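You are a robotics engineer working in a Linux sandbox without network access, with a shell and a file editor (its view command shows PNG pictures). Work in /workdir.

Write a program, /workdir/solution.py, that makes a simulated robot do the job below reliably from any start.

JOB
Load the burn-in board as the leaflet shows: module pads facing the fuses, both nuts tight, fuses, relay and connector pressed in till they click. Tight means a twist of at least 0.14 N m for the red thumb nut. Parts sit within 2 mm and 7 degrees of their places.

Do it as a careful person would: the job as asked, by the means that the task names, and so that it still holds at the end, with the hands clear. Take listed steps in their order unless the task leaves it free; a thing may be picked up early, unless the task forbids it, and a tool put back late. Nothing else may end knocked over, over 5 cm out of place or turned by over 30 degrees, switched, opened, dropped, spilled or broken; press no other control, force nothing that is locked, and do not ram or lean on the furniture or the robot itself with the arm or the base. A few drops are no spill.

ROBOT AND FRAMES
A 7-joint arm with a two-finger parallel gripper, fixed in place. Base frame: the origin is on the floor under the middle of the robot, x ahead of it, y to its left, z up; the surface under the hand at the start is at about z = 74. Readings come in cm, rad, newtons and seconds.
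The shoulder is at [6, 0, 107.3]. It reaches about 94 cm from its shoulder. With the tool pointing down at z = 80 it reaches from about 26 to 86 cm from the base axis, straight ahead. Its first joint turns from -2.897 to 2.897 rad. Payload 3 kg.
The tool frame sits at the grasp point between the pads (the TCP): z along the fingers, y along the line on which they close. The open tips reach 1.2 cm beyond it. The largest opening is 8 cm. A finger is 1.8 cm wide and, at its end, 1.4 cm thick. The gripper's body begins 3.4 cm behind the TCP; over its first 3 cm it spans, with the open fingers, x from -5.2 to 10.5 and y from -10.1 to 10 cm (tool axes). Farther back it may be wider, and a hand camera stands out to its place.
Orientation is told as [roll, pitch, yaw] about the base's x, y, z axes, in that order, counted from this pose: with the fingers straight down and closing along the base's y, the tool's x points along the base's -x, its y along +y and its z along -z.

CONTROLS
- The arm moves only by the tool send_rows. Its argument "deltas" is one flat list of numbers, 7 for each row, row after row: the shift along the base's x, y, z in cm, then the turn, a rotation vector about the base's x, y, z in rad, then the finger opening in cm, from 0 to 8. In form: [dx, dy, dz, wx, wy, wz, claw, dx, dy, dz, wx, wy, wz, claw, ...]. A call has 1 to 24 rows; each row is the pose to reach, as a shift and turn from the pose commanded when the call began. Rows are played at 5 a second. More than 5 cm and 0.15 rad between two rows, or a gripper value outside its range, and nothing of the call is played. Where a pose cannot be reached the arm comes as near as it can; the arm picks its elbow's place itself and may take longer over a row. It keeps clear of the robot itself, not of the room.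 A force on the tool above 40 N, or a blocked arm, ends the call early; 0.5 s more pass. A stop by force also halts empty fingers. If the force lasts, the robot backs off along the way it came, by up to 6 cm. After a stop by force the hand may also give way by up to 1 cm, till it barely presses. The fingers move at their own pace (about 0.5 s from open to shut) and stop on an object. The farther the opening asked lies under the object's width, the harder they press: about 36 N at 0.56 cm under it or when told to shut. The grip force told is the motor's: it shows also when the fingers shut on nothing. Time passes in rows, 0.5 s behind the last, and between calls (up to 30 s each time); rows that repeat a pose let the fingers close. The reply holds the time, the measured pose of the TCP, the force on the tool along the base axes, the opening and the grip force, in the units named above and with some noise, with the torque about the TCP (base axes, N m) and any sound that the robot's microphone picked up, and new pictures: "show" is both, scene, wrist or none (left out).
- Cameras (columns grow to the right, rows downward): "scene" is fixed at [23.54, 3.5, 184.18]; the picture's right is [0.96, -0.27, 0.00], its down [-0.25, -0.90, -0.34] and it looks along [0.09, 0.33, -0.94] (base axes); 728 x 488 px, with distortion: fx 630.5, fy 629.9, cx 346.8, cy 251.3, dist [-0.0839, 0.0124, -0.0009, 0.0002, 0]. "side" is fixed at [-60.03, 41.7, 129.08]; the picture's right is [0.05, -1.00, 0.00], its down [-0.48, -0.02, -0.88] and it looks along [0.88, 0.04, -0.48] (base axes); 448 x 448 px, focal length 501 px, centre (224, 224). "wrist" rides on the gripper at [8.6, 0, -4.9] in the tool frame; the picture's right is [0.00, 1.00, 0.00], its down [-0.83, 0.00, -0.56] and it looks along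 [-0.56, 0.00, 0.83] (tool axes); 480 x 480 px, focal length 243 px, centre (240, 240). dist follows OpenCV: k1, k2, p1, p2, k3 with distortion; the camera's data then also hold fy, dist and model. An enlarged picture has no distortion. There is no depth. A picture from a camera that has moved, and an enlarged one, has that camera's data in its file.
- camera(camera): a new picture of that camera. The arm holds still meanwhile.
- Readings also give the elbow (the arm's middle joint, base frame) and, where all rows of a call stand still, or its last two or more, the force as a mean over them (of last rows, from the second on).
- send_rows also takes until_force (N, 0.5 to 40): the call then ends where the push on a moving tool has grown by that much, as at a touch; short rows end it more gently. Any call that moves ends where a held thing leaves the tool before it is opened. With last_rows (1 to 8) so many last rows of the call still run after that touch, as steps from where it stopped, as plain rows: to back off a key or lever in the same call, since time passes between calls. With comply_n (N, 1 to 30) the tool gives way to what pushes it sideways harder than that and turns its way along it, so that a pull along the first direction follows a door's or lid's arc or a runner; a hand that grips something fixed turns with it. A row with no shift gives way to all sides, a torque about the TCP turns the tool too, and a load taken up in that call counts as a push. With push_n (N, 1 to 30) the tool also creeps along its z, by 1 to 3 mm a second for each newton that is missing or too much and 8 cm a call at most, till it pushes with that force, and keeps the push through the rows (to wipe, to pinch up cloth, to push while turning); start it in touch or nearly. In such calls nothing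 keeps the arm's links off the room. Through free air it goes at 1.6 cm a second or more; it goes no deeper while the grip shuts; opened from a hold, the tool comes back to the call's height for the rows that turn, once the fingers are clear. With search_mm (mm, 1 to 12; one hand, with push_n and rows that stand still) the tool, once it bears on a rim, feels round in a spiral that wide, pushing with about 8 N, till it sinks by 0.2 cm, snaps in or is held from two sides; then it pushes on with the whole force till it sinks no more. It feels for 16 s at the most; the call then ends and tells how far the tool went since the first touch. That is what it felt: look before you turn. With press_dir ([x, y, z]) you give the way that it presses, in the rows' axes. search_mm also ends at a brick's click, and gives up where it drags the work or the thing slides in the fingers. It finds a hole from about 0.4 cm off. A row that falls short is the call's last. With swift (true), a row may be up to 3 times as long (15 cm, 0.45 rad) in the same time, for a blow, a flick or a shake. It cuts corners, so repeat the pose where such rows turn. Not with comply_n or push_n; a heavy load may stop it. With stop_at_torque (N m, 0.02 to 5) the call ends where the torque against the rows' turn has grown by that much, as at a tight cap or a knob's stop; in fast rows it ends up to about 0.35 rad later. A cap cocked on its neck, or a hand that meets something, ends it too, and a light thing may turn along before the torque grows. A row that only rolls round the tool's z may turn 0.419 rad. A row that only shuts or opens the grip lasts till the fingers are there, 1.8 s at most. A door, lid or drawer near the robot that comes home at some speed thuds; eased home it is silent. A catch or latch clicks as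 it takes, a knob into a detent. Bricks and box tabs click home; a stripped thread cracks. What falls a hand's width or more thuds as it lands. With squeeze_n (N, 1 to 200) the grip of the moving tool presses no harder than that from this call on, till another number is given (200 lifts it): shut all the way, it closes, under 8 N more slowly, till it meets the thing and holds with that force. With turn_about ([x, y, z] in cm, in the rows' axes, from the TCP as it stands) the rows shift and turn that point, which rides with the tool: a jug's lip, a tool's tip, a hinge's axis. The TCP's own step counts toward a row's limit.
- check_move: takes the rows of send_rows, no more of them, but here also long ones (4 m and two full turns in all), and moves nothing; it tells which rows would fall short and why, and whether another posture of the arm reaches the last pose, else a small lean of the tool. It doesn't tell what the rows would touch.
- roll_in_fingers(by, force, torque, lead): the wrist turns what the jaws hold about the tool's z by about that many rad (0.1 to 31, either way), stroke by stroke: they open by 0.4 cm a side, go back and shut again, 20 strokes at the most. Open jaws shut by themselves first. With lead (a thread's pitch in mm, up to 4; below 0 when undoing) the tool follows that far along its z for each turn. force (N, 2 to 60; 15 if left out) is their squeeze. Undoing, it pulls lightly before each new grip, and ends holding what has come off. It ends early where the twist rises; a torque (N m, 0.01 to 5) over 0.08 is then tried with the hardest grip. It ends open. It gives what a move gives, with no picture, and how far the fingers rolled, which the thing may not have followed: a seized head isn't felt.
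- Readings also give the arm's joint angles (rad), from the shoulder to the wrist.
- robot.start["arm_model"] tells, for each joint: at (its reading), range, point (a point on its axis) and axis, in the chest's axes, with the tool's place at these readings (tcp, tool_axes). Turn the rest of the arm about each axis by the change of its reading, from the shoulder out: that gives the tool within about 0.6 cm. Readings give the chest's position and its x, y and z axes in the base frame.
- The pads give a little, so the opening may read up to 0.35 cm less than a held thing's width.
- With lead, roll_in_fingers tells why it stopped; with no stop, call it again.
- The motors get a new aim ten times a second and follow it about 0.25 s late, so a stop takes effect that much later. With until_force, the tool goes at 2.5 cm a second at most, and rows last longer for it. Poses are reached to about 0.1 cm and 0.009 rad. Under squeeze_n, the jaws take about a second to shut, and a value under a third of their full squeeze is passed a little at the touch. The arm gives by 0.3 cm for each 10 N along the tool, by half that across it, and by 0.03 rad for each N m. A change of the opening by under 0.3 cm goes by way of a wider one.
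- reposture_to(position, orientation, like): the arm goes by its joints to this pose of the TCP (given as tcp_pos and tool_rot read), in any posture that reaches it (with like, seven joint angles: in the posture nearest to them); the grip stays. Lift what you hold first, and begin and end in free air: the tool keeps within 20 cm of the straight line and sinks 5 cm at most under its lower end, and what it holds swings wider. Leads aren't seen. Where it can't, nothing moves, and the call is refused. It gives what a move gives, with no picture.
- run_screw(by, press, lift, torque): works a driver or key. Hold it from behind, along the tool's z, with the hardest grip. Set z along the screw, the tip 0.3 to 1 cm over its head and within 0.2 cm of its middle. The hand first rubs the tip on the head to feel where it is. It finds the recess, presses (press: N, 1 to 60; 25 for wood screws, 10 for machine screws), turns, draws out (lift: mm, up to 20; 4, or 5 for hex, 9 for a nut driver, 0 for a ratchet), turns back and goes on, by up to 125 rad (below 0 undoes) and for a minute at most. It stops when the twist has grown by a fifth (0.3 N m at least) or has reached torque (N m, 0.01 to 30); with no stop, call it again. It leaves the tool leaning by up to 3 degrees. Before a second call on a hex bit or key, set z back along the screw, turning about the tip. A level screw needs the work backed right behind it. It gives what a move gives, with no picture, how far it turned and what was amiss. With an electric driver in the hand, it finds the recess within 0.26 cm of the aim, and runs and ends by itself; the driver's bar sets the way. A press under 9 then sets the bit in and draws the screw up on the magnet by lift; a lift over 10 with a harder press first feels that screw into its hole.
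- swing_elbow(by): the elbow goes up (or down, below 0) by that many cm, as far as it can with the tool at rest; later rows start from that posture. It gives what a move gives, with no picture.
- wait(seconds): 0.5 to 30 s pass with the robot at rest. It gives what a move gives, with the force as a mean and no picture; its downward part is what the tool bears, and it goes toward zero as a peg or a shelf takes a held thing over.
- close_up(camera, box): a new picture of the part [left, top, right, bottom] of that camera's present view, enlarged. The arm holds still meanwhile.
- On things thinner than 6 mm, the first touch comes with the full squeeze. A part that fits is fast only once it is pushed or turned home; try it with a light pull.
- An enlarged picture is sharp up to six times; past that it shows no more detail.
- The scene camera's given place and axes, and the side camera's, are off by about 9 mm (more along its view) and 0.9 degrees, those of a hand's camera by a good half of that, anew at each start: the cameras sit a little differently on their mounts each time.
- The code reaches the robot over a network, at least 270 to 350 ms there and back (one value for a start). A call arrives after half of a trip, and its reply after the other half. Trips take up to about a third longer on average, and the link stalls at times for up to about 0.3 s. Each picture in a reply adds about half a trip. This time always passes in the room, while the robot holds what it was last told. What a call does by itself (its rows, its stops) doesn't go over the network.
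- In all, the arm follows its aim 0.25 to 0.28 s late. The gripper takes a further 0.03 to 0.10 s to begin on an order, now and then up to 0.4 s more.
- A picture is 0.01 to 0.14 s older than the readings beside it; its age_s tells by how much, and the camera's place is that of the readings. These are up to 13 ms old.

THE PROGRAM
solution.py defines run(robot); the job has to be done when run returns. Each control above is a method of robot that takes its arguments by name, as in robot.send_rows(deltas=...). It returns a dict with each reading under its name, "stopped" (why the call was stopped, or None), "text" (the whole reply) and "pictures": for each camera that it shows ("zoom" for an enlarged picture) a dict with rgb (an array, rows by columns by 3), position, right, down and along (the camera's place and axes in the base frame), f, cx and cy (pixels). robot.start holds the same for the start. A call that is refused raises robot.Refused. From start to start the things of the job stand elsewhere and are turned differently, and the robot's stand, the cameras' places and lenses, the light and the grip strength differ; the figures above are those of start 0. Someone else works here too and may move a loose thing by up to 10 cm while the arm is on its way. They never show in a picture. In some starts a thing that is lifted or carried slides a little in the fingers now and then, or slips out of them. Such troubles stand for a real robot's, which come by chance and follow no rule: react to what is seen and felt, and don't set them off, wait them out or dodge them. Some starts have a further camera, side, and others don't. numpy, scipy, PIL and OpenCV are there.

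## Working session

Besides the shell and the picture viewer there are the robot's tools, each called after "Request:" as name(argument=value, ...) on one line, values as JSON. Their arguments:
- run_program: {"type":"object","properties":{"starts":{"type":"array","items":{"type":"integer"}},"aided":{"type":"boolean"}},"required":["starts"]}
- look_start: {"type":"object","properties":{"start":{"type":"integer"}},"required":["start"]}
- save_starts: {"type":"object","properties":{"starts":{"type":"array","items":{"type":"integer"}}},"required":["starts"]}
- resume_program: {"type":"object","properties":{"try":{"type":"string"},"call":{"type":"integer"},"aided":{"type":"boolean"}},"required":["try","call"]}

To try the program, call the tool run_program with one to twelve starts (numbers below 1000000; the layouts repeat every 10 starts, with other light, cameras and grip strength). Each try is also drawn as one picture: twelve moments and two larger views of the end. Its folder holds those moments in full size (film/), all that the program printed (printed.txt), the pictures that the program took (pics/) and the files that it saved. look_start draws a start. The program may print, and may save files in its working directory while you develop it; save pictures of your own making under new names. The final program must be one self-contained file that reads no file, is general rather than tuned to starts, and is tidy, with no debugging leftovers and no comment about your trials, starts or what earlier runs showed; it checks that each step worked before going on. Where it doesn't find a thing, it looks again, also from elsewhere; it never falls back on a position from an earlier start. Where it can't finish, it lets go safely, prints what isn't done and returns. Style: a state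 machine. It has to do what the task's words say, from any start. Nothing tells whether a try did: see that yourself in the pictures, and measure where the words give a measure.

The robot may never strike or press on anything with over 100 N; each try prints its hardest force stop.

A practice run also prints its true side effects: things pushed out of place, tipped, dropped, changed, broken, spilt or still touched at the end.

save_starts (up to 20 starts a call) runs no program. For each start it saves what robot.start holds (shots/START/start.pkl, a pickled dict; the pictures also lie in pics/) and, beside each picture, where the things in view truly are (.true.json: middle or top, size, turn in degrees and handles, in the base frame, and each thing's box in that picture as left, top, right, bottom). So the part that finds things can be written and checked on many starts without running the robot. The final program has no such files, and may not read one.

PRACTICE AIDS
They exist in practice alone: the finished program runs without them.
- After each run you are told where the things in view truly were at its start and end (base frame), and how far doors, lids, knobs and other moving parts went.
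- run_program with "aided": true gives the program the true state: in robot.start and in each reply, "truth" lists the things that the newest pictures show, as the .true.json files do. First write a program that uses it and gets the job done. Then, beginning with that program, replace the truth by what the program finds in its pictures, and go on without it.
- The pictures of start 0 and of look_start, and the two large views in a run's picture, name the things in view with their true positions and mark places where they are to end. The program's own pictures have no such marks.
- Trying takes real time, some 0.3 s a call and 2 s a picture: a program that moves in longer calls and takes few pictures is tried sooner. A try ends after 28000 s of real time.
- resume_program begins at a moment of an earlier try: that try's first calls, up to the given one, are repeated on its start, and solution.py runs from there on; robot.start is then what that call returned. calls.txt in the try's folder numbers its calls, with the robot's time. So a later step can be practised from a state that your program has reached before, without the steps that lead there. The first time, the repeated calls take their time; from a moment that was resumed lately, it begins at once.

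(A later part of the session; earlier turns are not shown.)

```bash
cd /workdir; ls; ls src dev; wc -l src/*
```

```text
dev
pics
runs
shots
solution.py
src
start0
dev:
B.pkl
base.py
build.py
c.sh
cal0.py
cal_009_start2.pkl
cal_009_start3.pkl
cal_010_start0.pkl
cal_010_start1.pkl
cal_010_start4.pkl
cal_010_start5.pkl
cal_010_start6.pkl
cal_010_start7.pkl
cal_010_start8.pkl
cal_010_start9.pkl
common.py
dropdata.py
e60.py
ed.py
hook.py
l.sh
lg.sh
meas.py
meas2.py
mont.py
mosaic.py
mounts.pkl
ortho.py
r.sh
rec.py
s.sh
src_0413
src_0500
src_1410
st.py
t1.py
t10.py
t11.py
t12.py
t13.py
t14.py
t15.py
t16.py
t17.py
t18.py
t19.py
t2.py
t20.py
t21.py
t22.py
t3.py
t30.py
t31.py
t32.py
t33.py
t34.py
t35.py
t36.py
t37.py
t38.py
t39.py
t4.py
t40.py
t41.py
t42.py
t43.py
t44.py
t45.py
t46.py
t47.py
t48.py
t49.py
t5.py
t50.py
t6.py
t60.py
t61.py
t62.py
t63.py
t64.py
t65.py
t66.py
t67.py
t68.py
t69.py
t7.py
t70.py
t8.py
t9.py
v1.py
v2.py
v3.py
v4.py
v5.py
v6.py
v7.py
v8.py
v9.py
world0.pkl
world1.pkl
world2.pkl
world3.pkl
world4.pkl
world5.pkl
world6.pkl
world7.pkl
world8.pkl
world9.pkl
x_drop.py
x_e1.py
x_jam.py
x_jam2.py
x_jam3.py
x_late.py
x_relay.py
x_swing.py

src:
10_geometry.py
20_models.py
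30_vision.py
35_world.py
40_arm.py
45_plan.py
50_job.py
   206 src/10_geometry.py
   246 src/20_models.py
   342 src/30_vision.py
   273 src/35_world.py
   219 src/40_arm.py
   231 src/45_plan.py
   638 src/50_job.py
  2155 total
```

```bash
cd /workdir; cat src/50_job*
```

```text
# ----------------------------------------------------------------------------------------- job

# Stations for the hand camera: its place in the board's frame, and the hand's yaw, pitch and roll.
OVERVIEW = ((0, -13, 43), 0, 0.2, 0)
CALIBRATION = [((0, 0, 30), 0, 0.55, 0), ((-14, -3, 24), -1.4, 0, 0), ((-16, -14, 28), 0, 0, 0),
               ((0, -10, 26), 0, 0, -0.5), ((0, -9, 17), 0, 0, 0), ((0, -10, 26), 0, 0, 0.5),
               ((16, -14, 28), 0, 0, 0), ((14, -3, 24), 1.4, 0, 0)]
# Where a part is to lie in the tool's frame for the first and for the second of its close-ups.
CLOSE_UPS = [[(7, 0, 11), (4, 7, 11), (4, -7, 11)], [(0, 0, 6), (0, 0, 10)]]
PLATE_WEIGHT = 2.2
# How far a held part is likely to be off, along and about the tool's axes: as a rule, and after a swing.
HELD_SPREAD = np.array([0.08, 0.08, 0.06, 0.005, 0.025, 0.005])
SWUNG_SPREAD = np.array([0.2, 0.06, 0.2, 0.005, 0.15, 0.005])
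NUT_LEAD = 0.1 / (2 * np.pi)  # cm for each rad
NUT_GRIP, NUT_OPENING = 1.55, 3.0  # the TCP's height over a nut's foot, and the opening that clears the nut
STROKE_START = -3.4  # the last joint's angle before a stroke on a nut
QUICK_STROKE, SLOW_STROKE = (5.3, ROW_ROLL), (1.5, 0.07)  # the longest turn in one grip, and its turn a row
NUT_STEP = 0.025  # rad between two readings of the twist
WIGGLE = 0.33  # rad
PRESS_FORCES = (12, 22, 30)
TRIES_A_STEP = 10


class Setback(Exception):
    """Something has not worked; the job goes on by freeing the hand and looking again."""


class Job:
    """The state machine: each state is a method that acts and returns the next state."""

    def __init__(self, robot):
        self.arm = Arm(robot)
        self.world = self.planner = None
        self.done = {}  # the parts that are set in, by the slot's name
        self.slot = self.part = self.move = self.seat = None
        self.held = None  # the pose, in the tool's frame, of the part in the hand
        self.taken_at = self.taken_width = None  # the tool's pose and opening when it closed on that part
        self.onward = None  # the state that follows the pick
        self.tries = self.surveys = 0
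        self.misses = 0  # the picks that have failed in a row

    def run(self, state):
        while state:
            try:
                state = state()
            except (Setback, self.arm.robot.Refused, ArithmeticError, LookupError, ValueError, cv2.error) as setback:
                print(f"{self.slot.name if self.slot else 'setting up'}: {setback}")
                self.tries += 1
                state = None if state == self.finish else self.recover if self.tries < 2 * TRIES_A_STEP else self.finish

    # ---- getting about

    def replan(self, but=None):
        self.planner = Planner(self.arm.kinematics, self.world.terrain(but))

    @property
    def holding(self):
        return self.held is not None and self.arm.width > 0.6 * self.taken_width

    def check(self, stopped):
        """Make sure that a move has run to its end, with the part still in the hand."""
        if self.held is not None and not self.holding:
            raise Setback("the part has slipped out of the fingers")
        if stopped:
            raise Setback(stopped)

    def travel(self, goal):
        """Take the tool through free air to a pose."""
        arm, joints = self.arm, self.planner.joints(goal)
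        if joints is None:
            raise Setback("out of reach")
        cargo = () if self.held is None else self.held @ self.part.kind.points
        for _ in range(3):
            self.mend_posture()
            start, end = arm.waypoint(arm.aim, arm.joints), arm.waypoint(goal, joints)
            self.check(arm.through(self.planner.route(start, end, cargo)))
            if np.abs(arm.pose.step_to(goal) * (1, 1, 1, 15, 15, 15)).max() < 1.2:
                return
        raise Setback("the arm fell short")

    def mend_posture(self):
        """Bring the elbow back up once it has drifted to one side; by the joints only high over the table."""
        arm = self.arm
        if arm.joints[1] > 0.35 and abs(arm.joints[2]) > 0.6:
            self.check(arm.call("swing_elbow", by=20)["stopped"])
        if abs(arm.joints[2]) > 0.9:
            self.check(arm.shift(max(10 - self.planner.headroom(arm.pose, 8), 0)))
            self.check(arm.reposture())

    def view_from(self, point, poses):
        pose = self.planner.vantage(point, poses)
        if pose is None:
            raise Setback("no place to look from")
        if self.held is None:
            self.arm.opening = 8.0
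        self.travel(pose)

    def come_down(self, goal, height):
        """Line the open fingers up at a height over a pose, and lower them to it by feel."""
        arm, above = self.arm, goal.raised(height)
        self.check(arm.line(above, 1.0))
        arm.settle(above, 0.08)
        if not arm.shift(goal.pos[2] + 0.3 - arm.pose.pos[2], 0.5, until_force=4):
            arm.shift(goal.pos[2] - arm.pose.pos[2] - 0.05, 0.2, until_force=3)
        if arm.pose.pos[2] - goal.pos[2] > 0.25:
            raise Setback("the fingers came down on something")

    def go_to_station(self, eye, yaw, pitch, roll, subject=(0, 0, 0)):
        board = self.world.board
        rot = tool_rotation(heading(board.rot[:, 1]) + yaw) @ turn((roll, pitch, 0))
        self.view_from(board @ subject, [Pose(board @ eye - rot @ CAMERA.pos, rot)])

    # ---- states: finding things

    def find_board(self):
        """Find the board roughly, in the scene picture or else by looking round from the hand."""
        score, board = spot_board(View(self.arm.robot.camera(camera="scene")["pictures"]["scene"]))
        guesses = [board] if score > 0.2 else []
        guesses += [flat_pose(6 + 50 * np.cos(azimuth), 50 * np.sin(azimuth), TABLE_GUESS + 8, azimuth - np.pi / 2)
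                    for azimuth in (0, 0.8, -0.8, 1.6, -1.6)]
        for guess in guesses:
            self.world = World(guess)
            self.replan()
            self.go_to_station(*OVERVIEW)
            view = self.arm.look()
            score, board = spot_board(view)
            if score > 0.3:
                self.world = World(board)
                self.arm.gain = self.arm.gain * white_balance(view, board)
                return self.calibrate
        raise Setback("the board is not in sight")

    def calibrate(self):
        """Work out how the hand camera sits, from views of the board."""
        self.replan()
        views = []
        for station in CALIBRATION:
            self.go_to_station(*station)
            views.append(self.arm.look(self.world.board.pos, 16))
        result = calibrate(views, self.world.board)
        if result is None:
            raise Setback("the camera could not be calibrated")
        self.arm.mount, self.world = result[0], World(result[1])
        return self.survey

    def survey(self):
        """Look over the whole table, each time from other places, and find all that is loose."""
        world, arm, round_ = self.world, self.arm, self.surveys
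        self.surveys += 1
        self.replan()
        self.go_to_station(*OVERVIEW)
        views = [arm.look()]
        if not world.find_board(views[0]):
            raise Setback("the board is not where it was")
        if self.done:
            views.append(arm.look(world.board.pos, 15))
            world.drop_absent(views[-1])
            self.done = {name: part for name, part in self.done.items() if part in world.parts}
        for x in (-28, 28):
            aside = (0, 9, -9)[round_ % 3]
            self.go_to_station((x + aside, -7, 45 - abs(aside)), aside * 0.04, 0.25, 0, (x, 0, 0))
            views.append(arm.look())
            views += [arm.look(world.board @ (x + dx, y, -1), 18) for dx in (-14, 14) for y in (-12, 13)]
        if not world.find_fixtures(views):
            raise Setback("a tray or the leaflet is not in sight")
        world.parts = [part for part in world.parts if part.installed]
        world.find_parts(views)
        world.find_clutter(views)
        return self.choose

    def look_nearby(self):
        """Look for a part round the place where it was last seen."""
        place = self.world.ground.floor(self.part.middle)
        if self.part in self.world.parts:
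            self.world.parts.remove(self.part)
        self.replan()
        rot = tool_rotation(self.arm.kinematics.azimuth(place))
        self.view_from(place, [Pose(place - rot @ (0, 0, 28), rot)])
        self.world.find_parts([self.arm.look(), self.arm.look(place, 14)])
        return self.survey if self.world.missing(self.part.kind) else self.choose

    # ---- states: one part after the other

    def target(self):
        """The pose that the part is to have in its slot."""
        seat = self.world.board @ self.slot.pose
        if self.slot.kind is HOOD:
            module = self.done[self.slot.name.replace("hood", "module")]
            seat = Pose(np.r_[(module.pose @ (LENS, 0, 2))[:2], seat.pos[2]], seat.rot)
        return seat

    def plan(self, part, staging):
        """The best move for a part into the slot, or else, if allowed, to a better place."""
        self.replan(but=part)
        kind, facing = part.kind, self.arm.aim.rot[:, 0]
        targets = [(self.target() @ same, 0) for same in kind.symmetries]
        move, self.onward = self.planner.plan(kind, kind.holds, part.pose, targets, facing, kind.max_lean), self.carry
        if not move and kind in FUSES.values():
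            move, self.onward = self.planner.pinching(kind, part.pose, self.target()), self.swing_upright
        if not move and staging:
            move, self.onward = self.planner.staging(kind, part.pose, facing), self.lay_down
        return move

    def choose(self):
        """Take the leaflet's next step, and the part that is easiest to get for it."""
        slot = next((slot for slot in STEPS if slot.name not in self.done), None)
        self.part = self.seat = None
        if slot is not self.slot:
            self.slot, self.tries, self.arm.snapped = slot, 0, False
        if slot is None or self.tries >= TRIES_A_STEP:
            return self.finish
        if isinstance(slot, Twist):
            return self.reach_nut
        choices = []
        parts = self.world.loose(slot.kind)
        for part in [part for part in parts if self.world.on_board(part) and part.troubles < 3] or parts:
            move = self.plan(part, staging=False)
            choices.append(((move.cost if move else 10) + 3 * part.troubles, len(choices), part, move))
            if choices[-1][0] < 0.5:
                break
        if not choices:
            self.tries += 1
            return self.survey
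        self.part, self.move = min(choices)[2:]
        return self.inspect

    def inspect(self):
        """Place the part exactly from two close-ups, and plan its move."""
        part, arm = self.part, self.arm
        yaw = lean_and_yaw((part.pose @ self.move.grasp).rot)[1] if self.move else arm.kinematics.azimuth(part.middle)
        rot, radius = tool_rotation(yaw), part.kind.shape.radius
        self.replan()
        views = []
        for offsets in CLOSE_UPS:
            self.view_from(part.middle, [Pose(part.middle - rot @ (at + EZ * (radius - 1.5)), rot) for at in offsets])
            views.append(arm.look(part.middle, radius + 2))
        if not self.world.locate(part, views):
            self.world.refuted.append(part)
            raise Setback("the part is not where it was seen")
        self.move = self.plan(part, staging=True)
        if not self.move or self.misses >= 2:
            return self.nudge
        self.seat = None if self.onward == self.lay_down else self.world.board.inv @ self.move.target
        return self.pick

    def nudge(self):
        """Push a part that the fingers cannot get hold of toward the open."""
        arm, part, self.misses = self.arm, self.part, 0
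        stroke = None if part.kind is PLATE else self.planner.nudging(part.kind, part.pose)
        if not stroke:
            raise Setback("no room to take the part")
        start, end = stroke
        self.replan()
        arm.opening = 0
        self.travel(start.raised(4))
        self.come_down(start, 2.5)
        arm.line(arm.aim.shifted(end.pos - start.pos), 0.4, until_force=3)
        part.pose = part.pose.shifted((arm.pose.pos - start.pos) * (1, 1, 0))
        back = arm.aim.shifted(0.3 * unit(start.pos - end.pos))
        self.check(arm.play([back.raised(height) for height in (0, 1, 4)]))
        self.tries += 1
        return self.look_nearby

    def pick(self):
        """Come down round the part, close on it and lift it."""
        arm, part, hold = self.arm, self.part, self.move.hold
        goal = part.pose @ self.move.grasp
        height = (part.pose @ part.kind.points)[:, 2].max() + 0.8 - (goal @ finger_points(hold.width))[:, 2].min()
        self.misses += 1
        self.replan()
        arm.opening = hold.width + PLAY
        self.travel(goal.raised(height + 1.5))
        self.come_down(goal, height)
        self.replan(but=part)
        self.close_on_part()
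        self.check(arm.shift(2.0, 0.7))
        self.misses = 0
        return self.work_loose if self.overloaded() else self.onward

    def close_on_part(self):
        """Shut the fingers, which draws the part to their middle."""
        arm, hold = self.arm, self.move.hold
        arm.grip(0, squeeze_n=hold.squeeze)
        if not -hold.give < arm.width - hold.width < 0.25:
            raise Setback(f"the fingers closed to {arm.width:.2f} cm, not on the part")
        self.taken_at, self.taken_width = arm.pose, arm.width
        held = arm.pose.inv @ self.part.pose
        held = held.swung(align(held.rot @ hold.axis, EY * np.sign(held.rot[1] @ hold.axis)), held @ hold.centre)
        self.held = held.shifted(-EY * (held @ hold.centre)[1])

    def overloaded(self):
        """Whether more than the part hangs on the fingers."""
        arm, weight = self.arm, EZ * PLATE_WEIGHT * (self.part.kind is PLATE)
        if np.linalg.norm(arm.force + weight) < 1.4:
            return False
        arm.call("wait", seconds=0.5)
        return np.linalg.norm(arm.force + weight) > 1.2

    def work_loose(self):
        """Free a part that has caught on its tray: wiggle it, push it down, and lift it off to lay it in the open."""
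        arm, part = self.arm, self.part
        wiggle = WIGGLE if part.kind.round else WIGGLE / 10
        arm.line(self.taken_at, 0.5, until_force=8)
        for attempt in range(9):
            if attempt % 3:
                arm.bear_down(18)
                arm.bear_down(1)
            else:
                for way in (1, 1, -1, -1, -1, -1, 1, 1):
                    arm.line(arm.aim.nudged(FREE[5] * way * wiggle), push_n=5, press_dir=DOWNWARD)
            self.check(arm.shift(0.7, 0.3))
            if not self.overloaded():
                self.check(arm.shift(2.0, 0.7))
                self.move = self.move._replace(target=part.kind.resting(part.pose.rot, self.planner.spots()[0]))
                return self.lay_down
            arm.shift(-1, 0.3, until_force=6)
        self.let_go()
        raise Setback("the part is caught on something")

    def lay_down(self):
        """Lay the part down at a better place."""
        self.travel((self.move.target @ self.held.inv).raised(2.5))
        self.set_down(self.move.target @ self.held.inv)
        self.tries += 0.5
        return self.choose

    def look_in_hand(self, guesses=None, spread=HELD_SPREAD):
        """See how the part sits in the fingers, where it may have slid down; gives the picture."""
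        arm, part = self.arm, self.part
        down = unit(EZ - arm.pose.rot[2])
        guesses = guesses or [self.held.shifted(down * slide) for slide in (0, 0.3, 0.6, 0.9)]
        view = arm.look(arm.pose @ self.held @ part.kind.shape.middle, max(part.kind.shape.radius + 1, 5.5))
        part.pose = view.tool @ self.held
        if not self.world.locate_in_hand(part, view, [view.tool @ guess for guess in guesses], spread):
            raise Setback("the part does not sit well in the fingers")
        self.held = view.tool.inv @ part.pose
        return view

    def set_down(self, goal):
        """Lower the held part till it touches, about at a pose of the tool, and let it go."""
        arm = self.arm
        if not arm.line(arm.aim.nudged(arm.pose.step_to(goal.raised(0.5))), 0.5, until_force=3):
            arm.settle(goal.raised(0.5), 0.15)
            arm.shift(-1.5, 0.1, until_force=2)
        self.let_go()

    def let_go(self):
        arm = self.arm
        self.part.pose, self.held = arm.pose @ self.held, None
        arm.grip(self.move.hold.width + PLAY)
        self.check(arm.play([arm.aim.raised(height) for height in (0.4, 0.9, 1.5, 3, 5.5)]))

    def swing_upright(self):
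        """Hook the fuse's blade under the plate's edge, and draw it round that till it points down."""
        arm, world = self.arm, self.world
        rot = tool_rotation(heading(world.board.rot[:, 1]))

        def station(y, z):
            return Pose(world.board @ (PLATE_EDGE + (0, y, z)) - rot @ (self.held @ PIVOT), rot)

        self.travel(station(*SWING[0]).raised(1.5))
        if not world.track_board(self.look_in_hand()):
            raise Setback("the board is not where it was")
        arm.play([arm.aim.nudged(arm.pose.step_to(station(*SWING[0])))], squeeze_n=LIGHT_PINCH)
        blocked = any(arm.line(station(y, z), 0.3, until_force=8) for y, z in SWING[1:])
        arm.play([arm.aim] * 2, squeeze_n=FULL_SQUEEZE)
        self.check(blocked and "the fuse has caught on the plate")
        self.held = self.held.swung(align(self.held.rot[:, 2], -EZ), self.held @ PIVOT).shifted(SWING_SLIP)
        self.check(arm.line(station(-3, 1.8)))
        self.look_in_hand([self.held.swung(turn(EY * lag * DEG), self.held @ PIVOT).shifted(EZ * slide)
                           for lag in range(-45, 16, 10) for slide in (0, 0.2)], SWUNG_SPREAD)
        if angle_between(self.held.rot[:, 2], -EZ) > 26 * DEG:
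            raise Setback("the fuse has not come upright")
        return self.carry

    def carry(self):
        """Bring the part over its slot, and see how it sits in the hand and where the board is."""
        self.travel(self.seated.raised(self.slot.depth + 3))
        self.check(self.arm.shift(-1.5, 0.5, until_force=5))
        if self.world.track_board(self.look_in_hand()):
            return self.insert
        self.tries += 1
        return self.follow_board if self.tries < TRIES_A_STEP else self.put_back

    def follow_board(self):
        """Find the board again, with or without a part in the hand."""
        self.replan(but=self.part)
        self.go_to_station(*OVERVIEW)
        if not self.world.find_board(self.arm.look()):
            raise Setback("the board is not in sight")
        self.replan(but=self.part)
        return self.choose if self.held is None else self.carry

    @property
    def seated(self):
        """The tool's pose with the held part in its slot."""
        return self.world.board @ self.seat @ self.held.inv

    @property
    def entered(self):
        return self.arm.snapped or self.arm.pose.pos[2] - self.seated.pos[2] < self.slot.entered

    def insert(self):
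        """Lower the part into its slot, feeling for the mouth if it does not go straight in."""
        arm, slot, seated = self.arm, self.slot, self.seated
        mouth = seated.raised(slot.depth + 0.3)
        self.check(arm.line(arm.aim.nudged(arm.pose.step_to(mouth)), 0.5, until_force=5))
        arm.settle(mouth, 0.08 if slot.kind.round else 0.05, tries=3)
        arm.shift(seated.pos[2] - 0.2 - arm.pose.pos[2], 0.2, until_force=5)
        self.check(None)
        # A straight push comes first, since feeling about would cock a part that is in the mouth already.
        for options in ({}, {"search_mm": 4}):
            if not self.entered:
                arm.bear_down(9, **options)
        if not self.entered:
            raise Setback("the part does not go in")
        if slot.kind is NUT:
            return self.start_nut
        if slot.clicks:
            return self.press
        self.let_go()
        return self.verify

    def start_nut(self):
        """Leave the nut standing on its stud, with the open fingers round it."""
        arm, nut = self.arm, self.part
        nut.pose, self.held = arm.pose @ self.held, None
        arm.grip(NUT_OPENING)
        self.check(arm.line(Pose(nut.pose.pos + EZ * NUT_GRIP, tool_rotation(lean_and_yaw(arm.aim.rot)[1])), 0.5))
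        self.look_at_nut(nut)
        return self.check_nut

    def check_nut(self):
        """A nut comes to stand on the start of its thread; upside down it slides on to the plate."""
        nut = self.part
        if self.gap(nut) > 0.85:
            raise Setback("the nut has not gone onto its stud")
        if self.gap(nut) > 0.25:
            return self.accept
        print(f"{self.slot.name}: it is upside down and has to be turned over")
        nut.pose = nut.pose @ NUT.flip
        self.check(self.arm.shift(3, 1.5))
        self.tries += 1
        return self.choose

    def look_at_nut(self, nut):
        """See how far a nut stands over the plate, looking from the front of the board."""
        arm, world = self.arm, self.world
        yaw = nearest_turn(heading(world.board.rot[:, 1]), arm.kinematics.azimuth(nut.middle))
        swing = yaw - arm.waypoint(arm.aim, arm.joints).yaw
        if abs(swing) > 0.6 or arm.opening < NUT_OPENING:
            self.check(arm.roll(swing, NUT_OPENING))
        view = arm.look(nut.middle, 5.5)
        world.track_board(view)
        seat = min((world.board @ (x, y, PLATE_TOP) for x, y in STUDS), key=lambda seat: np.linalg.norm(seat - nut.middle))
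        start = Pose(np.r_[seat[:2], max(nut.pose.pos[2], seat[2])], world.board.rot)
        pose, share = world.fit_on_axis(nut, view, start)
        if share < 0.3:
            raise Setback("the nut is not seen on its stud")
        nut.pose = Pose(np.r_[seat[:2], pose.pos[2]], start.rot)

    def reach_nut(self):
        """Put the open fingers round a nut on its stud, unless they are there."""
        arm, nut = self.arm, self.done[self.slot.nut]
        if np.linalg.norm(arm.pose.pos - nut.pose.pos - EZ * NUT_GRIP) > 0.5:
            rot = tool_rotation(heading(self.world.board.rot[:, 1]))
            arm.opening = NUT_OPENING
            self.replan()
            self.travel(Pose(nut.pose.pos + EZ * (NUT_GRIP + 2.5), rot))
            self.look_at_nut(nut)
            self.come_down(Pose(nut.pose.pos + EZ * NUT_GRIP, rot), 1.5)
        return self.run_down

    def stroke(self, nut, angle, pace, torque):
        """Take a new grip on a nut and turn it; tells whether the twist has risen to the torque."""
        arm = self.arm
        self.check(arm.roll(min(arm.joints[6] - STROKE_START, angle + 0.3), NUT_OPENING))
        astray = nut.pose.pos + EZ * (NUT_GRIP - NUT_LEAD * angle) - arm.pose.pos
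        stopped = arm.roll(-angle, 0, shift=0.7 * astray, pace=pace, stop_at_torque=torque)
        if stopped and "torque" in stopped:
            return True
        self.check(stopped)
        nut.pose = nut.pose.raised(-NUT_LEAD * angle)
        return False

    def gap(self, nut):
        return (self.world.board.inv @ nut.pose.pos)[2] - PLATE_TOP

    def run_down(self):
        """Spin the nut down its stud, by as many turns as it stands over the plate."""
        nut, (longest, pace), bears = self.done[self.slot.nut], QUICK_STROKE, False
        for _ in range(4):
            if self.gap(nut) < (0.2 if bears else 0.06):
                return self.tighten if self.slot.torque else self.leave_nut
            angle = self.gap(nut) / NUT_LEAD
            strokes = int(np.ceil(angle / longest))
            bears = any(self.stroke(nut, angle / strokes, pace, 0.12) for _ in range(strokes))
            self.look_at_nut(nut)
        raise Setback("the nut does not run down")

    def tighten(self):
        """Turn the nut on, slowly, till the twist has risen to the step's torque and stays there."""
        nut, torque = self.done[self.slot.nut], self.slot.torque
        if not any(self.stroke(nut, *SLOW_STROKE, torque) and self.draw_up(torque) for _ in range(10)):
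            raise Setback("the nut does not come tight")
        self.look_at_nut(nut)
        if self.gap(nut) > 0.2:
            raise Setback("the nut has stuck over the plate")
        return self.leave_nut

    def draw_up(self, torque):
        """Turn a gripped nut by small steps; tells whether the twist, read at rest, reaches the torque."""
        for _ in range(15):
            self.check(self.arm.play([self.arm.aim.nudged(-NUT_STEP * FREE[5])]))
            if self.arm.twist >= torque:
                print(f"{self.slot.name}: {self.arm.twist:.2f} N m")
                return True
        return False

    def leave_nut(self):
        self.arm.opening = NUT_OPENING
        self.check(self.arm.play([self.arm.aim.raised(height) for height in (0, 1.2, 3.5)]))
        self.done[self.slot.name] = self.done[self.slot.nut]
        return self.choose

    def press_till_snap(self, home):
        """Push down, harder and harder, till the part is heard to snap in or the tool sinks past a pose."""
        arm = self.arm
        for force in PRESS_FORCES:
            if not arm.snapped and arm.pose.pos[2] > home.pos[2] - 0.2:
                arm.bear_down(force)
        arm.bear_down(1)

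    def press(self):
        """Press the held part home."""
        self.press_till_snap(self.seated)
        self.let_go()
        return self.verify if self.arm.snapped else self.look_at_slot

    def press_on_top(self):
        """Press a part that stands in its holder home with the shut fingers, which cannot cock it."""
        arm, seat = self.arm, self.world.board @ self.seat
        top = (seat @ self.part.kind.points)[:, 2].max()
        touch = Pose(np.r_[seat.pos[:2], top + TIP], tool_rotation(heading(self.world.board.rot[:, 1])))
        arm.grip(0)
        self.check(arm.line(touch.raised(1.5), 1.5))
        arm.settle(touch.raised(1.5), 0.08)
        arm.shift(-1.7, 0.3, until_force=5)
        self.press_till_snap(touch)
        self.check(arm.shift(5, 1.5))
        arm.grip(NUT_OPENING)
        return self.verify

    def verify(self):
        """See that the part sits in its slot; one that has not been heard to snap in has to sit right down."""
        world, part = self.world, self.part
        view = self.arm.look(part.middle, max(part.kind.shape.radius + 1, 5.5))
        world.track_board(view)
        seat = world.board @ self.seat
        part.pose, share = fit([view], part.kind.shape, seat, SLIDING, others=world.things(but=part))
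        leeway = 0.25 if not self.slot.clicks else 0.5 if self.arm.snapped else 0.07
        if share < 0.35 or part.kind.difference(seat, part.pose)[0] > leeway:
            raise Setback("the part does not sit in its place")
        return self.accept

    def accept(self):
        self.world.install(self.part)
        self.done[self.slot.name] = self.part
        print(f"{self.slot.name}: {'clicked home' if self.slot.clicks and self.arm.snapped else 'in place'}")
        return self.choose

    # ---- states: clearing up

    def recover(self):
        """Draw the hand up, put back what it still holds, and look again."""
        arm = self.arm
        if self.holding and self.tries < TRIES_A_STEP + 3 and not arm.shift(2.5, 0.3, until_force=6):
            return self.put_back
        self.free_hand()
        if self.slot is None:
            return self.survey if self.surveys else self.find_board
        if self.part is None:
            return self.follow_board
        self.part.troubles += 1
        if self.seat and np.linalg.norm(self.part.pose.pos - self.world.board @ self.seat.pos) < 6:
            return self.look_at_slot
        return self.look_nearby if self.part.troubles % 3 else self.survey

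    def look_at_slot(self):
        """See whether a part that has left the fingers over its slot has gone into it."""
        world, part, slot = self.world, self.part, self.slot
        seat, rot = world.board @ self.seat, tool_rotation(heading(world.board.rot[:, 1]))
        self.replan()
        self.view_from(seat.pos, [Pose(seat.pos + EZ * (part.kind.shape.radius / 2 + 8), rot)])
        view = self.arm.look(seat @ part.kind.shape.middle, max(part.kind.shape.radius + 1, 5.5))
        world.track_board(view)
        seat = world.board @ self.seat
        pose, share = world.fit_on_axis(part, view, seat.raised(slot.entered / 2))
        offset = pose.pos - seat.pos
        if share < 0.4 or np.linalg.norm(offset[:2]) > 0.2 or not -0.15 < offset[2] < slot.entered or part.troubles > 4:
            self.seat = None
            return self.look_nearby
        part.pose = pose
        if slot.kind is NUT:
            return self.check_nut
        return self.press_on_top if slot.clicks else self.verify

    def free_hand(self):
        arm = self.arm
        if self.held is not None:
            self.part.pose, self.held = arm.pose @ self.held, None
        if arm.opening < arm.width + 0.1 and arm.width > 0.2:
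            arm.grip(arm.width + PLAY)
        arm.shift(4, 0.8, until_force=10)

    def put_back(self):
        """Put the part back where it was taken from."""
        self.travel(self.taken_at.raised(3))
        self.set_down(self.taken_at)
        self.part.troubles += 1
        return self.look_nearby

    def finish(self):
        """Tell what is not done, and draw the hand away."""
        for slot in STEPS:
            if slot.name not in self.done:
                print(f"not done: {slot.name}")
        if self.holding:
            self.arm.shift(-15, 0.5, until_force=4)
        self.free_hand()
        self.arm.shift(6, 2, until_force=10)


def run(robot):
    job = Job(robot)
    job.run(job.find_board)
```

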